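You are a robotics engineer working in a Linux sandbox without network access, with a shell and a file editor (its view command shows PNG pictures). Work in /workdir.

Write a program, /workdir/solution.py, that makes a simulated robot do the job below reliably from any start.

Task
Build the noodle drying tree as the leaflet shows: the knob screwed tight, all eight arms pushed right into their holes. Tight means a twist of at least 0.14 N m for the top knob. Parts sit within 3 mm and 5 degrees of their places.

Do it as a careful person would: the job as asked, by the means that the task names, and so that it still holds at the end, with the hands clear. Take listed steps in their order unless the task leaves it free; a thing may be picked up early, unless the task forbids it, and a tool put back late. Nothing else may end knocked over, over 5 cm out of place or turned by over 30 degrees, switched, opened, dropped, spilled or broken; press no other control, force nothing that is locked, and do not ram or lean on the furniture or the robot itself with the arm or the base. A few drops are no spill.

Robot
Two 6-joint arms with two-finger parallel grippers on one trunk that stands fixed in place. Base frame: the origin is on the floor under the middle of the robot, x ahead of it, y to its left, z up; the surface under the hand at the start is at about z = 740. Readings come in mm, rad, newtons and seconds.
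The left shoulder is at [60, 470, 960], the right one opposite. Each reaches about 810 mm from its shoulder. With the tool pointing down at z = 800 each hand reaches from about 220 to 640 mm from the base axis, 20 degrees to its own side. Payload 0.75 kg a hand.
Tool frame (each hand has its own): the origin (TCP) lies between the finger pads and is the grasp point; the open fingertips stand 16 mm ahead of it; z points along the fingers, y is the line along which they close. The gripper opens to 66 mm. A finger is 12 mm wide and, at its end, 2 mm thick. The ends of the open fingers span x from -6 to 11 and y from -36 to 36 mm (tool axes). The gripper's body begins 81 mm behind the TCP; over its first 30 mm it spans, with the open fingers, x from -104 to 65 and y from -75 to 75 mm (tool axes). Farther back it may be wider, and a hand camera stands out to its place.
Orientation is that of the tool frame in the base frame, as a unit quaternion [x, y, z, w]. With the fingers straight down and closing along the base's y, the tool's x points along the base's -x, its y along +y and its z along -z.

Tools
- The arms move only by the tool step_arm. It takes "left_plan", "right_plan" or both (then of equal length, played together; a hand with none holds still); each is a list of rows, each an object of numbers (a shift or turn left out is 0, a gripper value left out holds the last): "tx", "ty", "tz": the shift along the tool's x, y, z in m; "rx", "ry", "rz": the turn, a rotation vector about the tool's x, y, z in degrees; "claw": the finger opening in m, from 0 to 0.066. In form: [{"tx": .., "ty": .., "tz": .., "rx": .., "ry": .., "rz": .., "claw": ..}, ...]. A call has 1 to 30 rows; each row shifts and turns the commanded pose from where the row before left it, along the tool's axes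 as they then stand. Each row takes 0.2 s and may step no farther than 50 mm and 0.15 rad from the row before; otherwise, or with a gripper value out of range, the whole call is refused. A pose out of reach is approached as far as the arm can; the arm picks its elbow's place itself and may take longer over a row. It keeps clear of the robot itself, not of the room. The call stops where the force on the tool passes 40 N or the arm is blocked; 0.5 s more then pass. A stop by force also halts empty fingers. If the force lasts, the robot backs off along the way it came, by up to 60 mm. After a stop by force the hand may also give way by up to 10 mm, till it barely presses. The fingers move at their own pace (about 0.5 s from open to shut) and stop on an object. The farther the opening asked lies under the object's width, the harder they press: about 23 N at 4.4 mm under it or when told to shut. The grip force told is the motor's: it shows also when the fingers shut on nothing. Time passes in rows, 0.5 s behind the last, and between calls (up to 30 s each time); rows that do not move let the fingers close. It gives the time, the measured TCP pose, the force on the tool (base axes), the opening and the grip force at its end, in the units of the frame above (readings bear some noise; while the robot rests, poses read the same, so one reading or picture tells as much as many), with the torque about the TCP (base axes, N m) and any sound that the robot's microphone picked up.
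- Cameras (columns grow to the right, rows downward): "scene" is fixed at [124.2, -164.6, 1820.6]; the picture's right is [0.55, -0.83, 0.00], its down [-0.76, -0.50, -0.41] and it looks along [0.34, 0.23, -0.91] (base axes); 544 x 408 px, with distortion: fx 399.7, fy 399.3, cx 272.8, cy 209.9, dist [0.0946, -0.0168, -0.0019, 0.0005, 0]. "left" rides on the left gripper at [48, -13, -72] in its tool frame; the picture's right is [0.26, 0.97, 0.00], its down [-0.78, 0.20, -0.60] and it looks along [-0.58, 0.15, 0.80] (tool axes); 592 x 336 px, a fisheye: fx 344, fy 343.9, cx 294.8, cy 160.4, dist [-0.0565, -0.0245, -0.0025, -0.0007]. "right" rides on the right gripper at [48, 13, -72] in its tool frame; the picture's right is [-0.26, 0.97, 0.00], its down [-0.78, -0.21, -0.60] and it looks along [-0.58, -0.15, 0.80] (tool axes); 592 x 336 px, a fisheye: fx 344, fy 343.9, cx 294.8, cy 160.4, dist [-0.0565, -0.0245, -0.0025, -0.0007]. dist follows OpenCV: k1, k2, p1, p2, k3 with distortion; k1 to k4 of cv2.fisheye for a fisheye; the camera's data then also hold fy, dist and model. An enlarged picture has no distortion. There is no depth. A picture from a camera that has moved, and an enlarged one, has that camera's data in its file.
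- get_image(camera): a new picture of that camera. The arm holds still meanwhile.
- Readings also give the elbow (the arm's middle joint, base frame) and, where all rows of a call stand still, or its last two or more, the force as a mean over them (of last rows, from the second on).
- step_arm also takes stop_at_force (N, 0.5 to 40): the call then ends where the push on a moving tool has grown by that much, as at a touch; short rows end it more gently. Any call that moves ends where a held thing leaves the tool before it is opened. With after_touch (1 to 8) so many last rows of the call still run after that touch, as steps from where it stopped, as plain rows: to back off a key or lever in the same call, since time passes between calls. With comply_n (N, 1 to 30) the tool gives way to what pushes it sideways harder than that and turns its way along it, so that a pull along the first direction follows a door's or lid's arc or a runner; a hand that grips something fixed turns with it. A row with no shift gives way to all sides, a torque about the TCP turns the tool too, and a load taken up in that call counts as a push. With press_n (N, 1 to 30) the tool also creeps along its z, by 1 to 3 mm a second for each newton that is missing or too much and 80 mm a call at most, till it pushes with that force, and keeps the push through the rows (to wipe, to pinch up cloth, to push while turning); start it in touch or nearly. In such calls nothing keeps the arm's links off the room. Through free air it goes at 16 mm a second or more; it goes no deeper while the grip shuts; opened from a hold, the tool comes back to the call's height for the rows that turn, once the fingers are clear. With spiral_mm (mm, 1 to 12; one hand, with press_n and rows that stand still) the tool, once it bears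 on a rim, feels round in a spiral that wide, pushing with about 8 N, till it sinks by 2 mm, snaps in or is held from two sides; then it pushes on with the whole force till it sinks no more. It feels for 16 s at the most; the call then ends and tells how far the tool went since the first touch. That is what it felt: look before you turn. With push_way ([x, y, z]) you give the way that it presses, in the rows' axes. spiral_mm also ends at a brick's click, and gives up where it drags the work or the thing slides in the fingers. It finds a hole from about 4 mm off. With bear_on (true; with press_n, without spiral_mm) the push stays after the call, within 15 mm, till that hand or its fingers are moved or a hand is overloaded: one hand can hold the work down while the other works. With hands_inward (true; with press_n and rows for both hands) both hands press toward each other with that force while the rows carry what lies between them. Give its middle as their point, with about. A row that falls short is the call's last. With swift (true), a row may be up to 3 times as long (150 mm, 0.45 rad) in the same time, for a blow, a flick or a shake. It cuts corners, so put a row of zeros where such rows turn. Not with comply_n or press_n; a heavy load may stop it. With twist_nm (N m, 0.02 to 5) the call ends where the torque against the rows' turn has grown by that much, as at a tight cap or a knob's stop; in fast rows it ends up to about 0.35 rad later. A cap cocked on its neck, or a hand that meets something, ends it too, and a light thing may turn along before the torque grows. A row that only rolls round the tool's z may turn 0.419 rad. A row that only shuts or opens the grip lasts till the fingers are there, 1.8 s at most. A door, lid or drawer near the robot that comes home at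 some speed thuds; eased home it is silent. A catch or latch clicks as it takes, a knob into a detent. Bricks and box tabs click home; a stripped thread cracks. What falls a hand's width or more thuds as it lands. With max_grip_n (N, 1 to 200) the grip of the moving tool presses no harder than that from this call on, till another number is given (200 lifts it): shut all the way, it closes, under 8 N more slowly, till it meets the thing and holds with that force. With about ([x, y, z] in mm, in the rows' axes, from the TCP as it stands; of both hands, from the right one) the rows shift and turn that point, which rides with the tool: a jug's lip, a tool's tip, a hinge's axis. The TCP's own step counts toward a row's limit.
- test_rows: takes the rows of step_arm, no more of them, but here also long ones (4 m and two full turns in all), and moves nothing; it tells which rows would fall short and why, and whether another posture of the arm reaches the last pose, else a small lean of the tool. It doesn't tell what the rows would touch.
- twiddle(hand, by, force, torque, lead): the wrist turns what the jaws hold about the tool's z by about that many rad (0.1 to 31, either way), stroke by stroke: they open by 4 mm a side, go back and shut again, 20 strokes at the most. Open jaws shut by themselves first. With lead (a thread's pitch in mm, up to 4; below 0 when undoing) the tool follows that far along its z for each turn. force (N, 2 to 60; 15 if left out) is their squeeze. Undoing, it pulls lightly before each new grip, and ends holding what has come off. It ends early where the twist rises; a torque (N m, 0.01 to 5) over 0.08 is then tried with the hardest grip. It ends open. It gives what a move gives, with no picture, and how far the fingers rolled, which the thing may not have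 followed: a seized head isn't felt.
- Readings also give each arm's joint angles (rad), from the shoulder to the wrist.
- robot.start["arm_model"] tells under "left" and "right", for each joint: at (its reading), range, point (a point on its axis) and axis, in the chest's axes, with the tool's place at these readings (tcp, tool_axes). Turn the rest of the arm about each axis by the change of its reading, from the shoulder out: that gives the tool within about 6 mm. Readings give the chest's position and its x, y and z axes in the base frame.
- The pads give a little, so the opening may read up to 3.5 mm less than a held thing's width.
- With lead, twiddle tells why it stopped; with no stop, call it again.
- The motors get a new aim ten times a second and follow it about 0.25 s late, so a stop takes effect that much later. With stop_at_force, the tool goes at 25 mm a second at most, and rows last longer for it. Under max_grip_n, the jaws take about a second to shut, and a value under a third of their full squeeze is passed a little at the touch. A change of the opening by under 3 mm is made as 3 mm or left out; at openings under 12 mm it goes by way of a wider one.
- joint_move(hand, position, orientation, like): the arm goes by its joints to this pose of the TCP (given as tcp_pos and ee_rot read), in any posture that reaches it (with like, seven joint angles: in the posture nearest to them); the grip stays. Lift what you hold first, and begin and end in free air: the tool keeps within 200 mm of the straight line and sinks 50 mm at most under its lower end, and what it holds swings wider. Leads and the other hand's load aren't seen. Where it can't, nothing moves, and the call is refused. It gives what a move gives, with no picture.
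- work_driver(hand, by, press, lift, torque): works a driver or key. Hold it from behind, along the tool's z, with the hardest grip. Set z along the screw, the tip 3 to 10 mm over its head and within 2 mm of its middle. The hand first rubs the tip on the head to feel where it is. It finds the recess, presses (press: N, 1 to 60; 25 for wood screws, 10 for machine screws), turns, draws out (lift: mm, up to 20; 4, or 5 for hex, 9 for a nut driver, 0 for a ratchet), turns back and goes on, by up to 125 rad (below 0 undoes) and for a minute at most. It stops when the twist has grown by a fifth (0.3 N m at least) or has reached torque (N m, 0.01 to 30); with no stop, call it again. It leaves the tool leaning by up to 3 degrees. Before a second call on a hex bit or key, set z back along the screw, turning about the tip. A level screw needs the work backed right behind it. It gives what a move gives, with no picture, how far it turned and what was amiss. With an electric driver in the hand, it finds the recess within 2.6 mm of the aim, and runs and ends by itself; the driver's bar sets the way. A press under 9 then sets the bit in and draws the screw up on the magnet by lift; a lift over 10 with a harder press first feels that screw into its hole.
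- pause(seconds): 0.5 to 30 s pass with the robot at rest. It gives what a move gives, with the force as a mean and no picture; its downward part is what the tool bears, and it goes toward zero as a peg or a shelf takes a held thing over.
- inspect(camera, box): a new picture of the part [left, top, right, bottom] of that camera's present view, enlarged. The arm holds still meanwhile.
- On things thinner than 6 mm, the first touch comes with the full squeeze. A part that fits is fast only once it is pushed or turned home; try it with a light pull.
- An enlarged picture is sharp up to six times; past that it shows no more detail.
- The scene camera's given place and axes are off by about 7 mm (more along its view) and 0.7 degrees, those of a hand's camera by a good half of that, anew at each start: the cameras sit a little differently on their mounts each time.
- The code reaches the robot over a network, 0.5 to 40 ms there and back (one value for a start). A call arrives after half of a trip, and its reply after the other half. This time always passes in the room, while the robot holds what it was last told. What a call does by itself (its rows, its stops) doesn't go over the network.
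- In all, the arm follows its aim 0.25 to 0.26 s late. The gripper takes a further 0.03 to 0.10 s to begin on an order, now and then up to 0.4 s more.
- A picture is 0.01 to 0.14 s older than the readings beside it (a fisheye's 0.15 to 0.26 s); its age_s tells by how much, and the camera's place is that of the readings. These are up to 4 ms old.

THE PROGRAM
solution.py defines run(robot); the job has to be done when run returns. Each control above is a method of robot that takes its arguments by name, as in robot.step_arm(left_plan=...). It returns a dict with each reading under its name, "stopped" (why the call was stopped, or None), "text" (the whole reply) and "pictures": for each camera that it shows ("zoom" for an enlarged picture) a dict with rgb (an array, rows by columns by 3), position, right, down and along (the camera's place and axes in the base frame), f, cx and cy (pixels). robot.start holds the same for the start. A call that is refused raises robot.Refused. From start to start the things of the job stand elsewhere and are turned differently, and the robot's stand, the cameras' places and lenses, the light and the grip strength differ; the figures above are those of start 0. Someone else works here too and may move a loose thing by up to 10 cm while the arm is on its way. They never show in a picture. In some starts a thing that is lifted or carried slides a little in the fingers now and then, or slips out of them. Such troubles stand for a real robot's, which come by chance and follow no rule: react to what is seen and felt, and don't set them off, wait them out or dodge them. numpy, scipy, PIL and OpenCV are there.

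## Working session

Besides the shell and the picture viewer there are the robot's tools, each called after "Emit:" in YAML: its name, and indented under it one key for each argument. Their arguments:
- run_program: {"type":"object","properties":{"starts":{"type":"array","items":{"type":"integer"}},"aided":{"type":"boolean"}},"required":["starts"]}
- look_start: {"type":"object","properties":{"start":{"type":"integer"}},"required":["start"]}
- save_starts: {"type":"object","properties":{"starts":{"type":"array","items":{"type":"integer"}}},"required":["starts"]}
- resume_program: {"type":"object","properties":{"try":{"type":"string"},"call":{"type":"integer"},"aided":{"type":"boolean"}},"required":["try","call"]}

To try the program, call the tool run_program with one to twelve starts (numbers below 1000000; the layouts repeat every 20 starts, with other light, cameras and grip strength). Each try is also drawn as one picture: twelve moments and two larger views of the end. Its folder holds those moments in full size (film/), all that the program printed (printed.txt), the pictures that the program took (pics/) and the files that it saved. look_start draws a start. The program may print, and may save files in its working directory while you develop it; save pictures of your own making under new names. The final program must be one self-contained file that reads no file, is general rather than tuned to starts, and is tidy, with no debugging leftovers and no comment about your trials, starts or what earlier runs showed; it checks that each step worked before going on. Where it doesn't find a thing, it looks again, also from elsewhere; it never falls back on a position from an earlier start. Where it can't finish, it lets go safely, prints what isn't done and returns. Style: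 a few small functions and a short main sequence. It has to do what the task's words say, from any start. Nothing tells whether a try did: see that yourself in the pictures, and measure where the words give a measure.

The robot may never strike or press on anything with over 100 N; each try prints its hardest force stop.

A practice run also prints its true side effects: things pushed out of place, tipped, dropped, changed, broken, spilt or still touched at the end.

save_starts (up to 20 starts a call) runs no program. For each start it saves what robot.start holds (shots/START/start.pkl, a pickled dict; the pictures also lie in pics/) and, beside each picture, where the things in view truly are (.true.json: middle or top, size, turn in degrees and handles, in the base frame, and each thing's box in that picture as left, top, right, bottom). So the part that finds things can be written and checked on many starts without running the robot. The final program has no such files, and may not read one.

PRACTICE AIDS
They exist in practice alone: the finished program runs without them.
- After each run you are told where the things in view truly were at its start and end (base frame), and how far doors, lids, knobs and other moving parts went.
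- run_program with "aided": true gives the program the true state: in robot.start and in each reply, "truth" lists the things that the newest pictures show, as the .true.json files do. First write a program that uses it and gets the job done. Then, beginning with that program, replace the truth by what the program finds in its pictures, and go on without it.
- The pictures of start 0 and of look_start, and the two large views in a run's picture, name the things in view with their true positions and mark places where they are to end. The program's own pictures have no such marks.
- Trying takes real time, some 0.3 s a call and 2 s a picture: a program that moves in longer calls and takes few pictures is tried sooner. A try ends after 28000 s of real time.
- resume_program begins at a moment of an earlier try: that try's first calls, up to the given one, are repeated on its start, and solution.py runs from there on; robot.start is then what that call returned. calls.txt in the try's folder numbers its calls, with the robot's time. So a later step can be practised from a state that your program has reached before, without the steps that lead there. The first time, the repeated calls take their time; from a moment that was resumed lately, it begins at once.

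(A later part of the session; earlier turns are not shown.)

```bash
cd /workdir; cat src/60_handle.py src/57_survey.py
```

```text
# ---------------------------------------------------------------- taking and carrying

# Per part, in the order of preference: the hand's leans from the part's axis in degrees (below zero with the
# camera toward the part's top), the heights on that axis to grip at, and how far toward the fingertips it lies.
GRIPS = {
    'post': ((68, 76, 84), (-46, -30, -10, 20, 42, 82), (0, 8, 12)),
    'long sleeve': ((55, 65, 75), (20, 32), (0, 6)),
    'dark hub': ((42, 48, 30), (5, 7, 9), (2, 6)),
    'short sleeve': ((45, 55, 65), (4, 10), (0, 6)),
    'red hub': ((25, 35, 15, 45), (4, 6, 8), (2, 6)),
    'washer': ((20, 30, 10, 38), (1.5, 3, 4, 5), (11.5,)),
    'knob': ((0,), (2, 5), (8,)),
    'dowel': ((-60, 60, -75, 75, 90, -90), (20, 0, 35, 50), (7, 11, 13.5)),
}
PASSING_GRIPS = dict(GRIPS, knob=((48, 35, 60, 135), (0, 2), (8, 11)), dowel=((55, -55, 62, -62, 70, -70, 85, -85), (28, 20), (7, 11, 13.5)))
SECOND_GRIPS = dict(GRIPS, dowel=((60, -60, 45, -45, 75, -75, 30, 82, -82, 90, -90), (35, 20, 50, 61), (7, 11)))
DRAGGING_GRIPS = (68, 62, 76), (-46, -38), (0, 8)
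WIDTHS = {'post': 14, 'long sleeve': 32, 'short sleeve': 32, 'dark hub': 60, 'red hub': 60, 'washer': 40, 'knob': 30, 'dowel': 9}
RELEASE = {kind: width + 12 for kind, width in WIDTHS.items()} | {'dowel': 36}
RETREAT = dict.fromkeys(WIDTHS, 45) | {'knob': 24}


class Seat:
    """A part's place on its anchor, or in the room. It may go there turned by any multiple of pitch degrees.

    It comes along -z: it is measured at the height hover, and enters its seat at the height entry.
    """

    def __init__(self, kind, anchor, place, entry, hover, pitch, lying=False):
        self.kind, self.anchor, self.place, self.lying = kind, anchor, place, lying
        self.entry, self.hover, self.pitch = entry, hover, pitch
        turns = [yawed(angle * DEG) for angle in range(0, 360, pitch)]
        self.spins = [a @ LYING @ b for a in turns for b in turns] if lying else turns
        self.spin, self.fastened = self.spins[0], kind != 'knob'

    @property
    def T(self):
        return self.anchor.T @ self.place if self.anchor else self.place

    def above(self, height):
        return self.T @ pose([0, 0, height], self.spin)

    def tool(self, part, height):
        return self.above(height) @ inv(part.place)

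    def close_in(self, part, height, tries):
        """Settle a held part at that height, with its leading end in line."""
        part.carrier.settle(self.tool(part, height), tries, backed(part.place, half_length(part.kind)), 0.4)

    def height(self, part):
        return (inv(self.T) @ part.T)[2, 3]

    def engages(self, part):
        """Whether the part is in line with the seat, and no higher than where it hovers."""
        offset = inv(self.T) @ part.T
        return norm(offset[:2, 3]) < 12 and -8 < offset[2, 3] < self.hover + 8 and offset[2, 2] > 0.95

    def take_spin_of(self, part):
        self.spin = max(self.spins, key=lambda spin: np.sum(self.T[:3, :3] @ spin * part.T[:3, :3]))

    def rest_of_way(self, part):
        """This seat for a part that engages it already, and keeps its spin."""
        self.take_spin_of(part)
        return Seat(self.kind, self.anchor, self.place @ pose(R=self.spin), self.entry, self.height(part), 360)

    def postures(self, arm, grip):
        """The costs, spins and hovering postures with which a part in that grip can be seated, best first."""
        options, spin = [], self.spin
        for self.spin in self.spins:
            high = arm.solve(self.above(self.hover + 4) @ grip)
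            low = None if high is None else arm.solve(self.above(0) @ grip)
            if low is not None:
                upward = max((self.above(0) @ grip)[2, 2] + 0.3, 0)
                options.append((strain(high) + strain(low) + 2 * np.abs(high - low).max() + 3 * upward, self.spin, high))
        self.spin = spin
        return sorted(options, key=lambda option: option[0])

    def choose(self, room, grip):
        """Settle on the best spin for which the hand's way is free; returns the hovering posture or None."""
        for _, self.spin, q in self.postures(room.arm, grip)[:16]:
            down = room.arm.straight(q, self.above(0) @ grip, 25)
            back = down and room.arm.straight(down[-1], backed(self.above(0) @ grip, RETREAT[self.kind]), 25)
            if back and all(room.clearance(p, RELEASE[self.kind]) > 1 for p in [q] + down + back):
                return q
        return None


def on_knob(shop, arm, lean, aside):
    """The tool's pose with shut fingertips on top of the knob; its lean, and its turn from the shoulder's bearing, in degrees."""
    top = apply(shop['knob'].T, half_length('knob') * UP)
    R = pointing(bearing(top - arm.shoulder) + aside * DEG, lean * DEG)
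    return pose(top - R @ FINGERTIP, R)


def standing_by(shop, arm, seat):
    """The posture of the arm that does not seat the part. For a dowel, it needs room to steady the tree."""
    return arm.solve(on_knob(shop, arm, 55, 0)) if seat.kind == 'dowel' and seat.anchor else arm.rest


def run_up(part):
    """From how far the hand comes up to a part. There is little reach to spare over the stud."""
    return 27 if part.kind == 'knob' and part.entered else 55


def plan_grasp(shop, arm, part, seat, grips, shifts=()):
    """The best free grasp that also reaches the seat: the tool's pose in the part's frame, and the opening.

    The other hand makes these shifts from where it is; with none, it goes out of the way.
    """
    options, seating = [], {}
    for (i, lean), (j, height), (k, depth) in itertools.product(*map(enumerate, grips)):
        for azimuth in range(0, 360, 90 if part.kind == 'post' else 15):
            grip = pose([0, 0, height], pointing(azimuth * DEG, lean * DEG)) @ pose([-4.5 * (lean != 0), 0, -depth])
            key = i, j, k, azimuth % seat.pitch
            for side in (np.eye(4), FLIP)[:1 if part.kind in ('post', 'knob') or seat.engages(part) else 2]:
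                T = part.T @ side @ grip
                q = arm.solve(T) if T[2, 2] < -0.15 else None
                if q is not None:
                    if key not in seating:
                        seating[key] = min([option[0] for option in seat.postures(arm, grip)] + [np.inf])
                    options.append((strain(q) + seating[key] / 2 + 0.2 * (i + j + k) + 3 * abs(T[2, 1]), key, grip, side, q))
    partner = shop.partner(arm)
    room, later = (Room(shop, arm, [part], q) for q in (None if shifts else partner.rest, standing_by(shop, partner, seat)))
    for shift in shifts:
        room.make_way(shift)
    blocked, routes = set(), 5
    for cost, key, grip, side, q in sorted(options, key=lambda option: option[0])[:400]:
        for opening in np.minimum(WIDTHS[part.kind] + np.array([16, 9]), OPEN):
            if cost < np.inf and routes and key not in blocked and room.clearance(q, opening) > 1.5:
                path = arm.straight(q, backed(part.T @ side @ grip, run_up(part)), 14)
                if not path or any(room.clearance(p, opening) < 3 for p in path):
                    continue
                if seat.choose(later, grip) is None:
                    blocked.add(key)
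                elif room.route(path[-1], opening):
                    part.T = part.T @ side
                    return grip, opening
                else:
                    routes -= 1
                break
    return None


def holds(arm, part):
    return abs(arm.gap + 1.5 - WIDTHS[part.kind]) < 3.5


def come_up(shop, arm, part, grip, opening):
    """Bring the open hand to just before a part. Returns its view from there."""
    arm.set_gap(opening)
    shop.travel(arm, arm.solve(backed(part.T @ grip, run_up(part)), arm.solve(part.T @ grip)))
    return shop.look(arm, np.vstack([part.corners, around(part.at, 40)]))


def close_on(arm, part, grip):
    T = part.T @ grip
    arm.glide(backed(T, 26))
    arm.settle(backed(T, 26), 3, along=0.4)
    arm.glide(backed(T, 3), 6)
    arm.settle(T)
    arm.set_gap(0)
    if not holds(arm, part):
        let_go(arm, part)
        raise Trouble(f'the fingers did not close on the {part.kind}')
    part.ride_on(arm)
    part.place[1, 3], part.attempts = 0, 0


def take(shop, arm, part, grip, opening):
    """Close the hand on a part, after a last look from just before it."""
    planned = part.at
    if not confirm(shop, [come_up(shop, arm, part, grip, opening)], part, 0.3, 8):
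        raise Trouble(f'the {part.kind} is no longer where it was')
    if norm(part.at - planned) > 7:
        raise Trouble(f'the {part.kind} has moved')
    close_on(arm, part, grip)


def retreat(arm, part):
    return -RETREAT[part.kind] * arm.T[:3, 2]


def let_go(arm, part):
    arm.relax()
    arm.set_gap(RELEASE[part.kind])
    arm.glide(pose(retreat(arm, part)) @ arm.T, 8)


def carry(shop, arm, part, seat):
    """Bring a held part to hover over its seat. Returns whether the arm reaches it."""
    q = seat.choose(Room(shop, arm, beside=standing_by(shop, shop.partner(arm), seat)), inv(part.place))
    if q is not None:
        shop.park(shop.partner(arm))
        shop.travel(arm, q)
        arm.glide(seat.tool(part, seat.hover), 2)
    return q is not None


def places_to_put_down(shop, arm, kind, taker, avoid=()):
    """Seats on the bare table within the arm's reach, the handiest for the taker first."""
    points = np.array([(x, y, TABLE) for x in range(260, 700, 30) for y in range(-500, 560, 30)])
    standing = [thing for thing in shop.things if not isinstance(thing.carrier, Arm)]
    room = shop.room_at(points, [*standing, *avoid]) - SHAPES[kind].solids[0].radius
    cost = np.maximum(level_span(points, taker.shoulder), 480) - 2 * np.minimum(room, 30)
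    best = [points[k] for k in np.argsort(cost) if room[k] > 12 and level_span(points[k], arm.shoulder) < 680][:24:2]
    upright = [Seat(kind, None, pose(point + half_length(kind) * UP), 0, 25, 15) for point in best]
    lying = [Seat(kind, None, pose(point + (WIDTHS[kind] / 2 + drop) * UP), 0, 25, 45, lying=True) for drop in (0, 8, 16) for point in best]
    return lying if kind in ('post', 'dowel') else upright + lying * (kind == 'knob')


def ways_back(part):
    """The seat of a post or a dowel where it was taken from, if it is one."""
    if part.kind in ('post', 'dowel') and part.taken_from is not None:
        seat = Seat(part.kind, None, lifted(part.taken_from, 1.5), 0, 25, 90 if part.kind == 'post' else 15, lying=True)
        seat.spins = [spin for spin in seat.spins if abs(spin[0, 2]) > 0.99]
        yield seat


def meeting_places(shop, giver):
    """Seats in the air over the tree, where a dowel lies across between the arms."""
    return [Seat('dowel', None, pose([shop['post'].at[0] + x, 0, z], turn([side * giver.sign * np.pi / 2, 0, 0])), 0, 0, 15)
            for side in (-1, 1) for x, z in ((110, 1030), (40, 1060), (-30, 1080))]


def stopovers(shop, arm, seat):
    """Where an arm can leave a part that it cannot bring to its seat, so that it can be taken on from there."""
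    if seat.kind == 'dowel':
        yield from meeting_places(shop, arm)
        return
    if seat.kind == 'knob':
        yield seat
    taker = shop.nearest_first(seat.T[:3, 3])[0]
    for place in places_to_put_down(shop, arm, seat.kind, taker):
        if place.lying or plan_grasp(shop, taker, Thing(seat.kind, place.T), seat, GRIPS[seat.kind]):
            yield place


def choose_hand(shop, part, ways):
    """The arm, grip and opening for the first of the ways (arm, seat, grips) that is open. The other arm makes way."""
    for arm, seat, grips in ways:
        if grasp := plan_grasp(shop, arm, part, seat, grips):
            shop.park(shop.partner(arm))
            return arm, *grasp
    raise Trouble(f'no hand can take the {part.kind}')


def pick(shop, part, ways, lift=50):
    arm, grip, opening = choose_hand(shop, part, ways)
    take(shop, arm, part, grip, opening)
    if lift:
        part.taken_from = pose(part.at, yawed(bearing(part.axis)))
        arm.glide(lifted(arm.T, lift))
    return arm


def ways_to_go_on(shop, part, seat):
    return ((arm, seat.rest_of_way(part), SECOND_GRIPS[part.kind]) for arm in shop.nearest_first(part.at))


def fetch(shop, part, seat):
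    """Take a part so that it can go to its seat, or else so that it can be passed on."""
    arms = shop.nearest_first(part.at)
    part.attempts += 1
    if seat.engages(part):
        return pick(shop, part, ways_to_go_on(shop, part, seat), lift=0)
    direct = ((arm, seat, GRIPS[part.kind]) for arm in arms)
    passing = ((arm, stop, PASSING_GRIPS[part.kind]) for arm in arms for stop in stopovers(shop, arm, seat))
    return pick(shop, part, itertools.chain(direct, passing))


def put_down(shop, arm, part, seats):
    for seat in seats:
        if carry(shop, arm, part, seat):
            arm.glide(seat.tool(part, 6), 4)
            for height in 2, -1.5:
                arm.settle(seat.tool(part, height), 1)
            part.ride_on(None)
            part.sure = False
            return let_go(arm, part)
    raise Trouble(f'no place to put the {part.kind} down')


def set_aside(shop, part, avoid=()):
    """Put a part back, or down on the bare table, clear of the things to avoid."""
    def places(arm):
        return places_to_put_down(shop, arm, part.kind, arm, avoid)

    if not isinstance(part.carrier, Arm):
        pick(shop, part, ((arm, place, PASSING_GRIPS[part.kind]) for arm in shop.nearest_first(part.at) for place in places(arm)))
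    put_down(shop, part.carrier, part, [*ways_back(part), *places(part.carrier)])


def hand_over(shop, giver, part, seat):
    taker = shop.partner(giver)
    for meeting in meeting_places(shop, giver):
        if carry(shop, giver, part, meeting) and (grasp := plan_grasp(shop, taker, part, seat, GRIPS[part.kind], [retreat(giver, part)])):
            giver.relax()
            take(shop, taker, part, *grasp)
            return let_go(giver, part)
    raise Trouble(f'the {part.kind} cannot change hands')


# ---------------------------------------------------------------- the survey

# The left arm's views for the calibration; the right arm's are their mirror images. Per view: the point
# looked at, the azimuth from the shoulder's bearing, the dip, the distance and the roll (mm and degrees).
SCAN = ((450, 150, 40, 70, 450, 0), (450, 300, 20, 80, 350, 0), (600, 300, 20, 60, 400, 0), (450, 300, -20, 40, 450, -90),
        (500, 0, 0, 40, 450, -90), (500, 0, 40, 40, 450, -90), (450, 150, 40, 40, 400, 45), (450, 150, -40, 105, 300, 90))
# Rounds of the calibration, from coarse to fine: how far the pictures are shrunk, and the reaches in pixels.
ROUNDS = [[(12, (6, 5, 4, 3)), (8, (5, 4, 3))], [(8, (6, 4, 3)), (5, (5, 4))], [(3, (6, 4, 3)), (2, (4, 3)), (1, (4, 3, 2))]]
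ROBOT_PLATE = box((-200, 205), (-650, 650), (740, 835))
LEAFLET = Shape(solids=[Solid([(x, y, z) for x, z in ((0, 740), (155, 1010), (400, 740), (400, 1010)) for y in (-620, 0)])])


def scan(shop, arm):
    shop.park(shop.partner(arm))
    for x, y, aside, dip, distance, roll in SCAN:
        point = np.array([x, arm.sign * y, TABLE])
        heading = bearing(point - arm.shoulder) + arm.sign * aside * DEG
        shop.travel(arm, arm.viewing(point, heading, dip * DEG, distance, arm.sign * roll * DEG))
        yield shop.look(arm)


def calibrate(shop, views, things, stages):
    """Fit the joints' offsets, the mounts of shoulders and cameras, and the things' places to the views.

    Returns the share of the outlines that found an edge.
    """
    arms, stood = (shop.left, shop.right), [thing.T for thing in things]
    spreads = np.r_[np.tile(np.r_[np.full(6, 2 * DEG), spread(4, 0.3), spread(1.5, 0.25)], 2), np.tile([50, 50, 0.3], len(things))]
    x = np.zeros(len(spreads))
    x[:36] = np.ravel([np.r_[a.offset, gap_to(a.told_camera, a.camera), gap_to(pose(a.shoulder), a.mount)] for a in arms])

    def model(x):
        for arm, (offset, camera, mount) in zip(arms, x[:36].reshape(2, 3, 6)):
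            arm.offset, arm.camera, arm.mount = offset, nudged(arm.told_camera, camera), nudged(pose(arm.shoulder), mount)
        poses, seen = [slid(T, dx) for T, dx in zip(stood, x[36:].reshape(-1, 3))], []
        for view in views:
            tool = inv(view.arm.camera)
            room = tool @ inv(view.arm.forward(view.angles + view.arm.offset))
            seen += [room @ T for T in poses] + [tool @ pose([0, side * view.gap / 2, 0]) for side in FINGER_EDGES]
        return seen

    shapes = [thing.shape for thing in things] + list(FINGER_EDGES.values())
    for factor, reaches in stages:
        coarse = [view.shrunk(factor) for view in views]
        x, found, count = fit([(view, shape) for view in coarse for shape in shapes], model, spreads, reaches, x)
        model(x)
        views = [placed(view) for view in views]
    for thing, T, dx in zip(things, stood, x[36:].reshape(-1, 3)):
        thing.T = slid(T, dx)
    return np.average(found, weights=count + 1e-6)


def table_edge(views, base):
    plan = Plan(views, (130, -400), (base.at[0] - 110, 400), TABLE, 4)
    return plan.points[0, np.argmax(plan.edges[0].mean(0) * plan.rises(plan.tint(RED, GREEN))[0].mean(0)), 0]


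def survey(shop):
    """Calibrate the arms on the boards and the base, then find the parts."""
    shop.things = []
    shop.keep_out = [(box((150, 1100), (-600, 750), (740, 870)) + box((600, 1100), (-600, 750), (870, 1020)), np.eye(4))]
    left, right = list(scan(shop, shop.left)), list(scan(shop, shop.right))
    slant, square = np.arange(-30, 31, 3) * DEG, np.arange(0, 90, 3) * DEG
    for stages in ROUNDS:
        shop.things = [Thing(kind, spot_slab(views, kind, (200, y0), (800, y1), yaws)) for kind, views, y0, y1, yaws in (
            ('parts board', left, -50, 650, slant), ('dowel board', right, -600, 100, slant), ('base', left + right, -300, 300, square))]
        found = calibrate(shop, left + right, shop.things, stages)
    if found < 0.5:
        raise Trouble('the calibration does not fit the pictures')
    shop.table_edge, rack = table_edge(left + right, shop['base']), shop['dowel board'].T
    shop.keep_out = [(ROBOT_PLATE, np.eye(4)), (LEAFLET, pose([rack[0, 3] + 120, 0, 0]))]
    shop.things += [Thing('dowel', rack @ pose([0, y, 18.5], LYING)) for y in np.arange(-122.5, 123, 35)]
    shop.things += [Thing('post', shop['parts board'].T @ pose([3, 115, 21], LYING))]
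    centre = shop['parts board'].at + [45, 0, 0]
    take_stock(shop, left + right + sweep(shop, centre), centre)
    return True
```

```bash
cd /workdir; cat src/40_arm.py src/30_vision.py
```

```text
# ---------------------------------------------------------------- the arms

UPPER_ARM, FOREARM, HAND, ELBOW_BEND = 305.8, 300.0, 199.7, 0.1963
TOOL_AXES = turn([0, np.pi / 2, 0])
# How far a joint's command has to lead it against friction, for a falling and a rising angle.
LEAD = np.array([[-0.12, -1.8, -0.78, -0.1, -0.3, -0.15], [0.16, -0.2, -0.1, 0.15, 0.2, 0.15]]) * DEG
JITTER = np.array([0.05, 0.17, 0.12, 0.08, 0.08, 0.1]) * DEG
LEAST_MOVE = np.array([0.04, 0.04, 0.05, 0.15, 0.1, 0.2]) * DEG
ROW_KEYS = 'tx', 'ty', 'tz', 'rx', 'ry', 'rz'
OPEN = 66.0


def strain(q):
    """How awkward a posture is: near full stretch, near a straight wrist, or twisted."""
    return 0.15 / max(q[2] - 0.2, 0.01) + 0.15 / max(abs(q[4]) - 0.12, 0.01) + 0.15 * (q[3] ** 2 + 0.5 * q[5] ** 2)


class Arm:
    """One arm. Calibration sets the offsets of its joints, its shoulder's mount and its camera's."""

    def __init__(self, robot, side, readings):
        self.robot, self.side, self.readings = robot, side, readings
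        self.sign = 1 if side == 'left' else -1
        self.mirror = np.array([self.sign, 1, 1, self.sign, 1, self.sign])
        model = readings['arm_model'][side]
        self.used = [j for j, (low, high) in enumerate(model['range']) if high > low]
        self.limits = np.array(model['range'])[self.used].T
        self.shoulder = np.round(np.add(readings['chest position'], model['point'][1]))
        self.rest = np.array([-0.7 * self.sign, -0.5, 2.2, 0.0, 1.2, 0.0])
        self.offset, self.mount = np.zeros(6), pose(self.shoulder)
        self.picture = readings['pictures'][side]
        self.camera = self.told_camera = inv(self.told) @ Lens(self.picture).told
        self.forget_aim()

    def forget_aim(self):
        """After a stop, the robot goes on from where the arm stands."""
        self.extra_lead = np.zeros((2, 6))
        self.command = self.aim(self.q)

    def aim(self, q, ways=0):
        """The command that takes each joint to q as it falls (-1) or rises (1), or that holds it there (0)."""
        lead = LEAD * [1, 0.72 + np.sin(q[1] + ELBOW_BEND), 1, 1, 1, 1] + self.extra_lead
        return q - self.offset + lead.mean(0) + ways * (lead[1] - lead[0]) / 2

    def reading(self, name):
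        return np.array(self.readings[f'{self.side}_{name}'])

    def angles(self, told):
        """The motors' angles, refined by a told tool pose. The right arm's are mirrored."""
        read = self.reading('joint angles')[self.used] * self.mirror
        fine = min(self.postures(self.mount @ pose(-self.shoulder) @ told), key=lambda q: norm(q - read), default=read)
        return fine if norm(fine - read) < 0.1 else read

    @property
    def told(self):
        return pose(self.reading('tcp_pos'), Rotation.from_quat(self.reading('ee_rot')).as_matrix())

    @property
    def q(self):
        return self.angles(self.told) + self.offset

    @property
    def T(self):
        return self.forward(self.q)

    @property
    def gap(self):
        return float(self.reading('finger_gap'))

    def forearm(self, q):
        """The forearm's pose at the wrist, x along it."""
        waist, upper = yawed(-q[0]), q[1] + ELBOW_BEND
        axes = waist @ turn([0, q[1] + q[2] - np.pi / 2, 0])
        return self.mount @ pose(UPPER_ARM * waist @ [np.sin(upper), 0, np.cos(upper)] + FOREARM * axes[:, 0], axes)

    def forward(self, q):
        wrist = turn([-q[3], 0, 0]) @ turn([0, q[4], 0]) @ turn([-q[5], 0, 0])
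        return self.forearm(q) @ pose(HAND * wrist[:, 0], wrist @ TOOL_AXES)

    def postures(self, T):
        """The two postures that put the tool at T, or none."""
        w = (T[:3, 3] - HAND * T[:3, 2] - self.mount[:3, 3]) @ self.mount[:3, :3]
        span = norm(w)
        if not 120 < span < UPPER_ARM + FOREARM - 3:
            return []
        at_shoulder = np.arccos((UPPER_ARM ** 2 + span ** 2 - FOREARM ** 2) / (2 * UPPER_ARM * span))
        at_elbow = np.arccos((UPPER_ARM ** 2 + FOREARM ** 2 - span ** 2) / (2 * UPPER_ARM * FOREARM))
        q = [-bearing(w), np.arccos(w[2] / span) - at_shoulder - ELBOW_BEND, np.pi - at_elbow + ELBOW_BEND]
        M = self.forearm(q)[:3, :3].T @ T[:3, :3] @ TOOL_AXES.T
        return [np.array(q + [-np.arctan2(s * M[1, 0], -s * M[2, 0]), s * np.arccos(np.clip(M[0, 0], -1, 1)),
                              -np.arctan2(s * M[0, 1], s * M[0, 2])]) for s in (1, -1)]

    def solve(self, T, near=None):
        """The posture for T within the joints' ranges: the easiest one, or that nearest to near."""
        low, high = self.limits + self.offset + [[0.06], [-0.06]]
        return min((q for q in self.postures(T) if np.all((q > low) & (q < high))),
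                   key=lambda q: strain(q) if near is None else norm(q - near), default=None)

    def viewing(self, point, azimuth, dip, distance, roll):
        """The posture in which the camera looks at a point, in that azimuth and that steeply down."""
        along = yawed(azimuth) @ [np.cos(dip), 0, -np.sin(dip)]
        R = turn(roll * along) @ pointing(azimuth, np.pi / 2 - dip) @ aligning(self.camera[:3, 2], UP)
        return self.solve(pose(point - distance * along - R @ self.camera[:3, 3], R))

    def straight(self, q, T, step):
        """The postures on a straight line from posture q to the tool pose T, or None."""
        start, path = self.forward(q), [q]
        gap = gap_to(start, T)
        count = int(max(norm(gap[:3]), 300 * norm(gap[3:])) / step) + 1
        for k in range(1, count + 1):
            path.append(self.solve(nudged(start, gap * k / count), path[-1]))
            if path[-1] is None or abs(path[-1][4]) < 0.1 or np.abs(path[-1] - path[-2]).max() > 0.25 + step / 60:
                return None
        return path[1:]

    def body(self, q, gap):
        """The arm's shapes and their poses."""
        T = self.forward(q)
        fingers = [(FINGERS[side], T @ pose([0, side * gap / 2, 0])) for side in (1, -1)]
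        return fingers + [(PALM[self.side], T), (FOREARM_SHAPE, self.forearm(q))]

    def call(self, name, **options):
        try:
            reply = getattr(self.robot, name)(**options)
        except self.robot.Refused as refusal:
            self.forget_aim()
            raise Trouble(f'the {self.side} arm refused: {refusal}')
        self.readings.update(reply)
        return reply

    def rows_to(self, command):
        before, self.command = self.command, command
        for count in itertools.count(1):
            poses = [self.forward(before + (command - before) * k / count) for k in range(count + 1)]
            steps = [inv(A) @ B for A, B in zip(poses, poses[1:])]
            steps = np.array([np.r_[D[:3, 3] / 1000, turn_of(D[:3, :3]) / DEG] for D in steps])
            if norm(steps[:, :3]).max() < 0.049 and norm(steps[:, 3:]).max() < 8.4:
                return [dict(zip(ROW_KEYS, map(float, step))) for step in steps]

    def play(self, rows, **options):
        for k in range(0, len(rows), 30):
            reply = self.call('step_arm', **{f'{self.side}_plan': rows[k:k + 30]}, **options)
            if reply['stopped'] or 'out of reach' in reply['text']:
                self.forget_aim()
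                raise Trouble(f"the {self.side} arm fell short: {reply['stopped'] or 'out of reach'}")

    def swing(self, q):
        """Go by the joints. This gets past a straight wrist, and ends the drift that relative rows build up."""
        self.extra_lead, like = np.zeros((2, 6)), np.zeros(7)
        self.command = self.aim(q)
        T, like[self.used] = pose(self.shoulder) @ inv(self.mount) @ self.forward(self.command), self.command * self.mirror
        reply = self.call('joint_move', hand=self.side, position=T[:3, 3].tolist(), like=like.tolist(),
                          orientation=Rotation.from_matrix(T[:3, :3]).as_quat().tolist())
        if reply['stopped']:
            self.forget_aim()
            raise Trouble(f"the {self.side} arm fell short: {reply['stopped']}")

    def follow(self, path, learn=0.0):
        """Run through postures, leading each joint by its friction. In free air, learn that lead from the miss."""
        rows, start = [], self.q
        moving = np.abs(np.array(path) - start).max(0) > LEAST_MOVE
        for before, q in zip([start, *path], path):
            ways = moving * np.sign(q - before)
            for p in [q] if rows else [before, q]:
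                rows += self.rows_to(self.aim(p, ways))
        self.play(rows + [{}] * 2)
        self.extra_lead += learn * np.array([ways < 0, ways > 0]) * np.clip(path[-1] - self.q, -0.01, 0.01)

    def glide(self, T, step=12.0, learn=0.0):
        path = self.straight(self.q, T, step)
        if path is None:
            raise Trouble(f'out of reach for the {self.side} arm')
        self.follow(path, learn)

    def settle(self, T, tries=6, tip=np.eye(4), along=1.0):
        """Bring the tool to T by short moves. The miss counts at the tip, a pose in the tool's frame; along weighs its z.

        A stiff joint jumps as it starts, so it is held wherever the others can make up for it.
        """
        def miss(q):
            return gap_to(np.eye(4), inv(T @ tip) @ self.forward(q) @ tip) * [1, 1, along, 50, 50, 50]

        for k in range(tries):
            q, options = self.q, []
            J = np.transpose([miss(q + 1e-4 * step) - miss(q) for step in np.eye(6)]) / 1e-4
            for free in itertools.product([1], (0, 1), (0, 1), [1], [1], [1]):
                change = -np.linalg.solve((J * free).T @ (J * free) + 100 * np.eye(6), (J * free).T @ miss(q))
                options.append((np.hypot(norm(miss(q + change)), np.linalg.norm(J * free * JITTER)), change))
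            expected, change = min(options, key=lambda option: option[0])
            if norm(miss(q)) < expected + 0.1 * k:
                break
            self.follow([q + change * share for share in (0.5, 1)], 0.5)

    def relax(self):
        """Aim between the leads, where friction holds the arm still."""
        self.play(self.rows_to(self.aim(self.q)))

    def roll(self, to, step=0.4, **options):
        """Turn the last joint alone. Returns why it was stopped, if it was."""
        count = int(abs(to - self.command[5]) / step) + 1
        rows = [{'rz': float((self.command[5] - to) / count / DEG)}] * count
        stopped = self.call('step_arm', **{f'{self.side}_plan': rows}, **options)['stopped']
        self.command = np.r_[self.command[:5], to]
        if stopped:
            self.forget_aim()
        return stopped

    def set_gap(self, gap):
        self.play([{'claw': float(np.clip(gap, 0, OPEN)) / 1000}, {}])

# ---------------------------------------------------------------- pictures

RED, GREEN, BLUE = range(3)
LAB_WEIGHTS = np.float32([1, 1.5, 1.5])
# Bevels and glare shift whole edges, so an outline is placed no better than this, however many points it has.
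EDGE_BIAS = 0.1


class Lens:
    def __init__(self, picture):
        self.size = np.array(picture['rgb'].shape[1::-1])
        self.f = np.array([picture['f'], picture.get('fy', picture['f'])])
        self.c = np.array([picture['cx'], picture['cy']])
        self.model, self.dist = picture.get('model'), picture.get('dist')
        axes = np.column_stack([picture['right'], picture['down'], picture['along']])
        self.told = pose(picture['position'], Rotation.from_matrix(axes).as_matrix())

    def pixels(self, points):
        """Where points given in the camera's frame show."""
        x = points[..., :2] / np.maximum(points[..., 2:], 1e-3)
        r2, k = np.sum(x * x, -1, keepdims=True) + 1e-12, self.dist
        if self.model == 'fisheye':
            t = np.minimum(np.arctan(np.sqrt(r2)), 1.25)
            x = x * t * np.polyval([k[3], k[2], k[1], k[0], 1], t * t) / np.sqrt(r2)
        return x * self.f + self.c

    def shows(self, pixels, margin=3):
        return np.all((pixels > margin) & (pixels < self.size - 1 - margin), -1)

    def window(self, points):
        """The box to enlarge for a look at points given in the camera's frame."""
        pixels = self.pixels(points)
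        low, high = pixels.min(0), pixels.max(0)
        half = max((high - low).max() / 2, self.size[0] / 12)
        middle = np.clip((low + high) / 2, 12, self.size - 12)
        return [int(v) for v in np.r_[np.maximum(middle - half, 0), np.minimum(middle + half, self.size)]]


class View(Lens):
    """A picture; T is the best guess of its camera's pose, screens are the robot's parts in it."""

    def __init__(self, picture, T=None, screens=()):
        super().__init__(picture)
        self.picture, self.screens = picture, list(screens)
        self.T = self.told if T is None else T

    @cached_property
    def lab(self):
        lab = cv2.cvtColor(self.picture['rgb'].astype(np.float32) / 255, cv2.COLOR_RGB2Lab)
        return cv2.GaussianBlur(lab * LAB_WEIGHTS, (0, 0), 0.8)

    def shrunk(self, factor, hidden=()):
        """A coarser copy, with the shapes at the hidden poses (base frame) as further screens."""
        size = np.round(self.size / (factor if factor > 1.2 else 1)).astype(int)
        f, c = self.f * size / self.size, (self.c + 0.5) * size / self.size - 0.5
        rgb = cv2.resize(self.picture['rgb'], size, interpolation=cv2.INTER_AREA)
        return View(dict(self.picture, rgb=rgb, f=f[0], fy=f[1], cx=c[0], cy=c[1]), self.T,
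                    self.screens + [(shape, inv(self.T) @ T) for shape, T in hidden])

    def pixels_of(self, points):
        return self.pixels(apply(inv(self.T), points))

    @cached_property
    def clear(self):
        """1 where no screen blocks the view, else 0."""
        clear = np.pad(np.ones(self.size[::-1] - 4, np.float32), 2)
        for shape, M in self.screens:
            for solid in shape.solids:
                points = apply(M, solid.skin)
                pixels = self.pixels(points[points[:, 2] > 15])
                if len(pixels):
                    cv2.fillConvexPoly(clear, cv2.convexHull(np.int32(pixels)), 0)
        return clear

    def outline(self, shape, M, others=(), step=4.0):
        """The visible edge points of a shape at M (camera frame), their pixels and normals."""
        eye = inv(M)[:3, 3]
        points, ways = shape.outline(eye, step * max(norm(eye), 70) / self.f[0])
        seen = apply(M, points)
        keep = (seen[:, 2] > 15) & self.shows(self.pixels(seen))
        for other, N in [(shape, M), *others, *(self.screens if shape.solids else ())]:
            if other.solids and keep.any():
                N = inv(N)
                for solid in other.solids:
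                    keep[keep] = ~solid.hides(N[:3, 3], apply(N, seen[keep]))
        pixels = self.pixels(seen[keep])
        along = unit(self.pixels(seen[keep] + 0.1 * ways[keep] @ M[:3, :3].T) - pixels + 1e-9)
        return points[keep], pixels, along[:, ::-1] * [1, -1]

    def edges_near(self, pixels, normals, reach):
        """The four strongest edges across each outline point: their offsets and how sure they are."""
        steps = np.arange(-np.ceil(reach) - 2, np.ceil(reach) + 3)
        line = pixels[:, None] + normals[:, None] * steps[:, None]
        along = normals[:, None, ::-1] * [1, -1]
        profile = sum(cv2.remap(self.lab, np.float32(line + side * along), None, cv2.INTER_LINEAR,
                                borderMode=cv2.BORDER_REPLICATE) for side in (-1.5, 0, 1.5)) / 3
        slope = norm(profile[:, 2:] - profile[:, :-2]) / 2
        a, b, c = slope[:, :-2], slope[:, 1:-1], slope[:, 2:]
        peaks = np.where((b >= a) & (b > c), b, 0)
        offsets = steps[2:-2] + np.clip(0.5 * (a - c) / np.minimum(a - 2 * b + c, -1e-6), -0.5, 0.5)
        best = np.argsort(-peaks, 1)[:, :4]
        peaks = np.take_along_axis(peaks, best, 1)
        sure = peaks ** 2 / (peaks ** 2 + 1.2 ** 2) * np.sqrt(peaks / (peaks[:, :1] + 1e-6))
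        return np.take_along_axis(offsets, best, 1), sure


class Plan:
    """Views laid flat on the level z and averaged: the colours, and the edges by their direction."""

    def __init__(self, views, low, high, z, grain, hidden=()):
        x, y = np.meshgrid(np.arange(low[0], high[0], grain), np.arange(low[1], high[1], grain))
        self.grain, self.points = grain, np.stack([x, y, z + 0 * x], -1)
        self.colours, self.edges, self.cover = 0, 0, 0
        for view in views:
            view = view.shrunk(grain * view.f[0] / norm(self.points.mean((0, 1)) - view.T[:3, 3]), hidden)
            seen = apply(inv(view.T), self.points)
            pixels = np.float32(view.pixels(seen))
            lab = cv2.remap(view.lab, pixels, None, cv2.INTER_LINEAR)
            clear = cv2.erode(cv2.remap(view.clear, pixels, None, cv2.INTER_NEAREST), None) * (seen[..., 2] > 0.5 * norm(seen))
            weight = np.float32(clear * (view.T[2, 3] - z) ** 2 / norm(seen) ** 3 * 400)
            gx, gy = (cv2.Sobel(lab, cv2.CV_32F, *d) / 8 for d in ((1, 0), (0, 1)))
            xx, xy, yy = ((a * b).sum(2) for a, b in ((gx, gx), (gx, gy), (gy, gy)))
            sure, angle = weight * (xx + yy) / (xx + yy + 6), 0.5 * np.arctan2(2 * xy, xx - yy)
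            self.edges += np.array([sure * np.cos(angle - np.float32(k * np.pi / 12)) ** 12 for k in range(12)])
            self.colours += lab * weight[..., None]
            self.cover += weight
        self.colours /= self.cover[..., None] + 1e-6
        self.edges = np.array([cv2.GaussianBlur(edges / (self.cover + 0.1), (0, 0), 0.8) for edges in self.edges])

    def tint(self, more, less):
        """How much more there is of one colour channel than of another."""
        rgb = cv2.cvtColor(self.colours / LAB_WEIGHTS, cv2.COLOR_Lab2RGB) + 0.02
        return np.log(rgb[..., more] / rgb[..., less]).clip(max=1)

    def rises(self, values):
        """For 24 directions: how surely the values rise that way."""
        gx, gy = (cv2.Sobel(values, cv2.CV_32F, *d) / 8 for d in ((1, 0), (0, 1)))
        scale = cv2.erode(np.float32(self.cover > 0.05), None) / np.sqrt(gx ** 2 + gy ** 2 + 0.03 ** 2)
        return np.array([scale * (gx * np.cos(a) + gy * np.sin(a)) for a in np.arange(24) * np.pi / 12])

    def scores(self, edges, points, ways):
        """For each place, how well the edges bear out an outline that is set down there."""
        steps = np.round(points[:, :2] / self.grain).astype(int)
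        kinds = np.round(bearing(ways.T) / np.pi * 12 + 6).astype(int) % len(edges)
        rim, (rows, columns) = np.abs(steps).max(), self.cover.shape
        edges = np.pad(edges, [(0, 0), (rim, rim), (rim, rim)])
        return sum(edges[k, v:v + rows, u:u + columns] for k, (u, v) in zip(kinds, steps + rim)) / len(points)


def fit(pairs, model, spread, reaches, x=None):
    """Fit parameters x, each known beforehand to its spread, so that outlines lie on edges.

    pairs holds (view, shape), and model(x) gives each shape's pose in its view's frame.
    Returns x and, for each pair, the share of its outline that found an edge and the outline's length.
    """
    spread = np.asarray(spread, float)
    x = np.zeros(len(spread)) if x is None else np.array(x, float)
    found, count = np.zeros(len(pairs)), np.zeros(len(pairs))
    for reach in reaches:
        poses, seen = model(x), []
        for i, (view, shape) in enumerate(pairs):
            others = [(s, N) for k, ((v, s), N) in enumerate(zip(pairs, poses)) if v is view and k != i and shape.solids]
            points, pixels, normals = view.outline(shape, poses[i], others)
            if len(points):
                seen.append((i, points, pixels, normals, *view.edges_near(pixels, normals, reach)))
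        if not seen:
            break
        offsets, sure = (np.vstack([s[k] for s in seen]) for k in (4, 5))
        slopes = []
        for step in np.diag(spread) * 1e-4:
            moved = model(x + step) if step.max() > 1e-9 else poses
            slopes.append(np.concatenate([
                np.zeros(len(points)) if np.array_equal(moved[i], poses[i])
                else np.sum((pairs[i][0].pixels(apply(moved[i], points)) - pixels) * normals, 1) * 1e4
                for i, points, pixels, normals, _, _ in seen]))
        J, start = np.transpose(slopes), x
        owner = np.concatenate([np.full(len(s[1]), s[0]) for s in seen])
        count = np.bincount(owner, minlength=len(pairs))
        bias = (count * [(EDGE_BIAS * view.f[0] / max(norm(M[:3, 3]), 70)) ** 2 for (view, _), M in zip(pairs, poses)])[owner, None]
        for width in reach * np.array([0.6, 0.5, 0.4, 0.35, 0.3, 0.3]):
            miss = offsets - (J @ ((x - start) / spread))[:, None]
            likely = sure * np.exp(-0.5 * (miss / width) ** 2)
            weight = likely / (likely.sum(1, keepdims=True) + 0.15) / (2 * width ** 2 + bias)
            x = x + spread * np.linalg.solve((J.T * weight.sum(1)) @ J + np.eye(len(x)),
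                                             J.T @ (weight * miss).sum(1) - x / spread)
        found = np.bincount(owner, likely.max(1), len(pairs)) / np.maximum(count, 1)
    return x, found, count
```

```bash
cd /workdir; cat src/10_geometry.py src/20_parts.py
```

```text
"""Builds the noodle drying tree with two arms.

The parts are found by fitting their outlines to the edges in the pictures. The arms
are calibrated on the same outlines. One hand then places each part while the other
hand's camera watches. Units: mm, rad and N, unless a name says degrees.
"""
import heapq
import itertools
from contextlib import contextmanager, suppress
from copy import copy
from functools import cache, cached_property

import cv2
import numpy as np
from scipy.spatial import ConvexHull
from scipy.spatial.transform import Rotation

TABLE = 740.0
UP = np.array([0.0, 0.0, 1.0])
DEG = np.pi / 180


class Trouble(Exception):
    """A step did not work out."""


class Unseen(Trouble):
    """The pictures do not show a thing where it should be."""


class Hopeless(Exception):
    """Something cannot be done, however often it is tried."""


# ---------------------------------------------------------------- poses

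def turn(v):
    return cv2.Rodrigues(np.asarray(v, float))[0]


def turn_of(R):
    return Rotation.from_matrix(R).as_rotvec()


def yawed(angle):
    return turn([0, 0, angle])


def pose(p=(0, 0, 0), R=None):
    T = np.eye(4)
    T[:3, 3] = p
    if R is not None:
        T[:3, :3] = R
    return T


def twist(x):
    return pose(x[:3], turn(x[3:6]))


def nudged(T, x):
    """T shifted by x[:3] and turned about its origin by x[3:], in base axes."""
    return pose(T[:3, 3] + x[:3], turn(x[3:6]) @ T[:3, :3])


def slid(T, x):
    """T shifted by x[:2] in the level and turned about the vertical by x[2]."""
    return nudged(T, [x[0], x[1], 0, 0, 0, x[2]])


def lifted(T, height):
    return pose(height * UP) @ T


def gap_to(A, B):
    return np.r_[B[:3, 3] - A[:3, 3], turn_of(B[:3, :3] @ A[:3, :3].T)]


def inv(T):
    return pose(-T[:3, :3].T @ T[:3, 3], T[:3, :3].T)


def apply(T, points):
    return np.asarray(points, float) @ T[:3, :3].T + T[:3, 3]


def norm(v):
    return np.linalg.norm(v, axis=-1)


def unit(v):
    return v / np.linalg.norm(v, axis=-1, keepdims=True)


def bearing(v):
    return np.arctan2(v[1], v[0])


def wrap(angle, period=2 * np.pi):
    return (angle + period / 2) % period - period / 2


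def pointing(azimuth, lean):
    """Tool axes with level jaws: fingers down, then raised by lean toward azimuth."""
    return yawed(azimuth) @ turn([0, np.pi - lean, 0])


def around(point, radius):
    return point + radius * np.r_[np.eye(3), -np.eye(3)]


def backed(T, distance):
    return T @ pose([0, 0, -distance])


def level_span(a, b):
    return norm((a - b)[..., :2])


def aligning(a, b):
    """The least turn that takes direction a to direction b."""
    axis = np.cross(a, b)
    return turn(axis / (norm(axis) + 1e-12) * np.arctan2(norm(axis), a @ b))


# ---------------------------------------------------------------- shapes

class Solid:
    """A convex body, as bounding planes and as points on its surface."""

    def __init__(self, corners):
        self.corners = np.array(corners, float)
        self.hull = ConvexHull(self.corners)
        self.planes = np.unique(self.hull.equations.round(4), axis=0)
        self.middle = self.corners.mean(0)
        self.radius = norm(self.corners - self.middle).max()

    @cached_property
    def skin(self):
        points, step = [], max(5.0, self.radius / 12)
        for a, b, c in self.corners[self.hull.simplices]:
            n = int(max(norm(a - b), norm(b - c), norm(c - a)) / step) + 1
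            points += [a + (b - a) * i / n + (c - a) * j / n for i in range(n + 1) for j in range(n + 1 - i)]
        points = np.vstack([self.corners, points])
        return points[np.unique(np.round(points / step), axis=0, return_index=True)[1]]

    def heights(self, points):
        return points @ self.planes[:, :3].T + self.planes[:, 3]

    def hides(self, eye, points):
        ways, middle = unit(points - eye), self.middle - eye
        if not len(points) or middle @ middle - np.max(ways @ middle, initial=0) ** 2 > self.radius ** 2:
            return np.zeros(len(points), bool)
        a, b = self.heights(points) + 0.1, self.heights(eye) + 0.1
        cut = a / (a - b + 1e-12)
        enters = np.where(a > 0, np.where(b > 0, 2, cut), 0).max(1)
        return enters < np.where((a <= 0) & (b > 0), cut, 1).min(1)


class Shape:
    """Straight edges, rings and round walls that show in pictures, and solids that hide them."""

    def __init__(self, lines=(), rings=(), walls=(), solids=()):
        self.lines, self.rings, self.walls, self.solids = list(lines), list(rings), list(walls), list(solids)

    def __add__(self, other):
        return Shape(self.lines + other.lines, self.rings + other.rings,
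                     self.walls + other.walls, self.solids + other.solids)

    def bulk(self):
        return Shape(solids=self.solids)

    @cached_property
    def corners(self):
        return np.vstack([solid.corners for solid in self.solids])

    @cached_property
    def skin(self):
        return np.vstack([solid.skin for solid in self.solids])

    def outline(self, eye, step):
        """Points on the edges as seen from eye, and the edges' directions there."""
        lines, limbs = list(self.lines), []
        for z0, r0, z1, r1 in self.walls:
            cosine = (r0 - (r0 - r1) / (z1 - z0) * (eye[2] - z0)) / (norm(eye[:2]) + 1e-9)
            limb = np.arccos(np.clip(cosine, -1, 1))
            if limbs and limbs[-1][0] == (z0, r0) and abs(limb - limbs[-1][1]) > 0.01:
                arc = np.linspace(limbs[-1][1], limb, int(abs(limb - limbs[-1][1]) * 8) + 2)
                spans = [[(a, z0, r0), (b, z0, r0)] for a, b in zip(arc, arc[1:])]
            else:
                spans = []
            spans += [[(limb, z0, r0), (limb, z1, r1)]] * int(abs(cosine) < 1)
            lines += [[yawed(bearing(eye) + side * a) @ [r, 0, z] for a, z, r in span] for span in spans for side in (1, -1)]
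            limbs.append(((z1, r1), limb))
        points, ways = [np.zeros((0, 3))], [np.zeros((0, 3))]
        for a, b in np.reshape(np.array(lines, float), (-1, 2, 3)):
            n = int(np.clip(norm(b - a) / step, 1, 250))
            points.append(a + (b - a) * (np.arange(n)[:, None] + 0.5) / n)
            ways.append(np.tile(unit(b - a), (n, 1)))
        for T, r in self.rings:
            a = np.linspace(0, 2 * np.pi, int(np.clip(2 * np.pi * r / step, 10, 250)), endpoint=False)
            points.append(apply(T, np.c_[r * np.cos(a), r * np.sin(a), 0 * a]))
            ways.append(np.c_[-np.sin(a), np.cos(a), 0 * a] @ T[:3, :3].T)
        return np.vstack(points), np.vstack(ways)

    def distance(self, points):
        """How near the points come to the solids; below zero inside, never overrated."""
        least = 40.0
        for solid in self.solids:
            away = points - solid.middle
            near = points[np.einsum('ij,ij->i', away, away) < (solid.radius + max(least, 0)) ** 2]
            if len(near):
                least = min(least, solid.heights(near).max(1).min())
        return least


def box(xs, ys, zs):
    return Shape(solids=[Solid(list(itertools.product(xs, ys, zs)))])


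def frame(width, depth, z):
    corners = np.array([[1, 1, 1], [-1, 1, 1], [-1, -1, 1], [1, -1, 1]]) * [width / 2, depth / 2, z]
    return Shape([(corners[i - 1], corners[i]) for i in range(4)])


def block(width, depth, z0, z1):
    low, high = frame(width, depth, z0), frame(width, depth, z1)
    uprights = Shape([(a[0], b[0]) for a, b in zip(low.lines, high.lines)])
    return low + high + uprights + box((-width / 2, width / 2), (-depth / 2, depth / 2), (z0, z1))


def rings(*levels):
    return Shape(rings=[(pose([0, 0, z]), r) for z, r in levels])


def turned(*profile):
    """A round body from its (z, radius) profile, without rims."""
    a = np.linspace(0, 2 * np.pi, 32, endpoint=False)
    corners = np.vstack([np.c_[r * np.cos(a), r * np.sin(a), z + 0 * a] for z, r in profile])
    return Shape(walls=[p + q for p, q in zip(profile, profile[1:])], solids=[Solid(corners)])


def drum(height, radius):
    profile = (-height / 2, radius), (height / 2, radius)
    return turned(*profile) + rings(*profile)


# ---------------------------------------------------------------- the parts and the hand

def hole_pose(angle):
    """A side hole's mouth in its hub's frame, z pointing out."""
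    return pose(R=yawed(angle)) @ pose([30, 0, 0], turn([0, np.pi / 2, 0]))


def hub(first_hole):
    holes = [(backed(hole_pose(first_hole + k * np.pi / 2), 0.05), 5.7) for k in range(4)]
    return drum(24, 30) + frame(14.4, 14.4, 12) + frame(14.4, 14.4, -12) + Shape(rings=holes)


def sleeve(height):
    return drum(height, 16) + rings((height / 2, 11), (-height / 2, 11))


FIRST_HOLE = {'dark hub': 0.0, 'red hub': np.pi / 4}
KNOB_PROFILE = (-14.5, 9.8), (-3.5, 15.0), (7.5, 15.0), (14.5, 9.0)
SHAPES = {
    'parts board': block(260, 290, -4, 4),
    'dowel board': block(200, 290, -4, 4),
    'base': block(150, 150, -8, 16) + block(146, 146, -16, -8).bulk() + frame(15.8, 15.8, 16),
    'post': block(13.75, 13.75, -114.5, 98.5) + turned((98.5, 2.8), (114, 2.8)),
    'long sleeve': sleeve(100),
    'dark hub': hub(FIRST_HOLE['dark hub']),
    'short sleeve': sleeve(40),
    'red hub': hub(FIRST_HOLE['red hub']),
    'washer': drum(9, 20) + rings((4.5, 3.3), (-4.5, 3.3)),
    'knob': turned(*KNOB_PROFILE) + rings(*KNOB_PROFILE, (-14.5, 3.3)),
    'dowel': turned((-70, 3.2), (-67.7, 4.5), (67.7, 4.5), (70, 3.2)) + rings((-70, 3.2), (70, 3.2)),
}
DOWEL_END = turned((60, 4.5), (67.7, 4.5), (70, 3.2)) + rings((70, 3.2))
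# The post's two cradles and the dowels' two rails stand on their boards.
SHAPES['parts board'] += box((-70, -60), (103, 127), (4, 18)) + box((60, 70), (103, 127), (4, 18))
SHAPES['dowel board'] += box((-49, -41), (-133, 133), (4, 19)) + box((41, 49), (-133, 133), (4, 19))


def half_length(kind):
    return -SHAPES[kind].corners[:, 2].min()


def finger(side):
    """One finger, y counted from its pad."""
    levels = (16, -1, 10, 2), (-36, -24, 29, 22), (-50, -32, 33, 25), (-58, -28, 28, 25), (-75, -23, 23, 25)
    return Shape(solids=[Solid([(x, side * y, z) for z, x0, x1, thick in levels for x in (x0, x1) for y in (0, thick)])])


def finger_edges(side):
    edges = [(-1.5, 0, 14.8), (-20.5, 5.3, -39.2)], [(-1.5, 0, 14.8), (9.5, 0, 14.8)], [(9.5, 2, 14.8), (15.6, 15.9, -16.9)]
    return Shape([np.array(edge) * [1, side, 1] for edge in edges])


FINGERTIP = np.array([10.5, 0, 15.5])
FINGERS = {side: finger(side) for side in (1, -1)}
FINGER_EDGES = {side: finger_edges(side) for side in (1, -1)}
PALM = {side: box((-27, 27), (-76, 76), (-106, -73)) + box((-38, 30), (-32, 32), (-230, -100))
        + box((-104, -42), (-24, 24), (-135, -86)) + box((42, 66), lens_housing, (-88, -66))
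        for side, lens_housing in (('left', (-27, -3)), ('right', (3, 27)))}
FOREARM_SHAPE = box((-320, 25), (-35, 35), (-30, 30))


class Thing:
    """A part or board. T is its pose in the base frame, z along its axis; it rides on its carrier.

    One that is not sure has been seen from afar only; one that has entered is started in its seat.
    """

    def __init__(self, kind, T, sure=True):
        self.kind, self.shape, self.carrier, self.place = kind, SHAPES[kind], None, T
        self.sure, self.entered, self.attempts, self.taken_from = sure, False, 0, None

    @property
    def corners(self):
        return apply(self.T, self.shape.corners)

    @property
    def T(self):
        return self.carrier.T @ self.place if self.carrier else self.place

    @T.setter
    def T(self, T):
        place = inv(self.carrier.T) @ T if self.carrier else T
        self.place = pose(place[:3, 3], turn(turn_of(place[:3, :3])))

    @property
    def at(self):
        return self.T[:3, 3]

    @property
    def axis(self):
        return self.T[:3, 2]

    @property
    def pivot(self):
        """The point in its own frame that it tips about: a seated part's foot, else the middle."""
        return pose([0, 0, -half_length(self.kind) * isinstance(self.carrier, Thing)])

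    def ride_on(self, carrier):
        T = self.T
        self.carrier = carrier
        self.T = T

    def level_out(self, within=np.pi):
        """Take the axis to be upright or level, if it is that nearly so."""
        exact = unit(self.axis * (UP if abs(self.axis[2]) > 0.7 else 1 - UP))
        if exact @ self.axis > np.cos(within):
            self.T = pose(self.at, aligning(self.axis, exact) @ self.T[:3, :3])

    def rides_on(self, carrier):
        return self.carrier is carrier or (isinstance(self.carrier, Thing) and self.carrier.rides_on(carrier))
```

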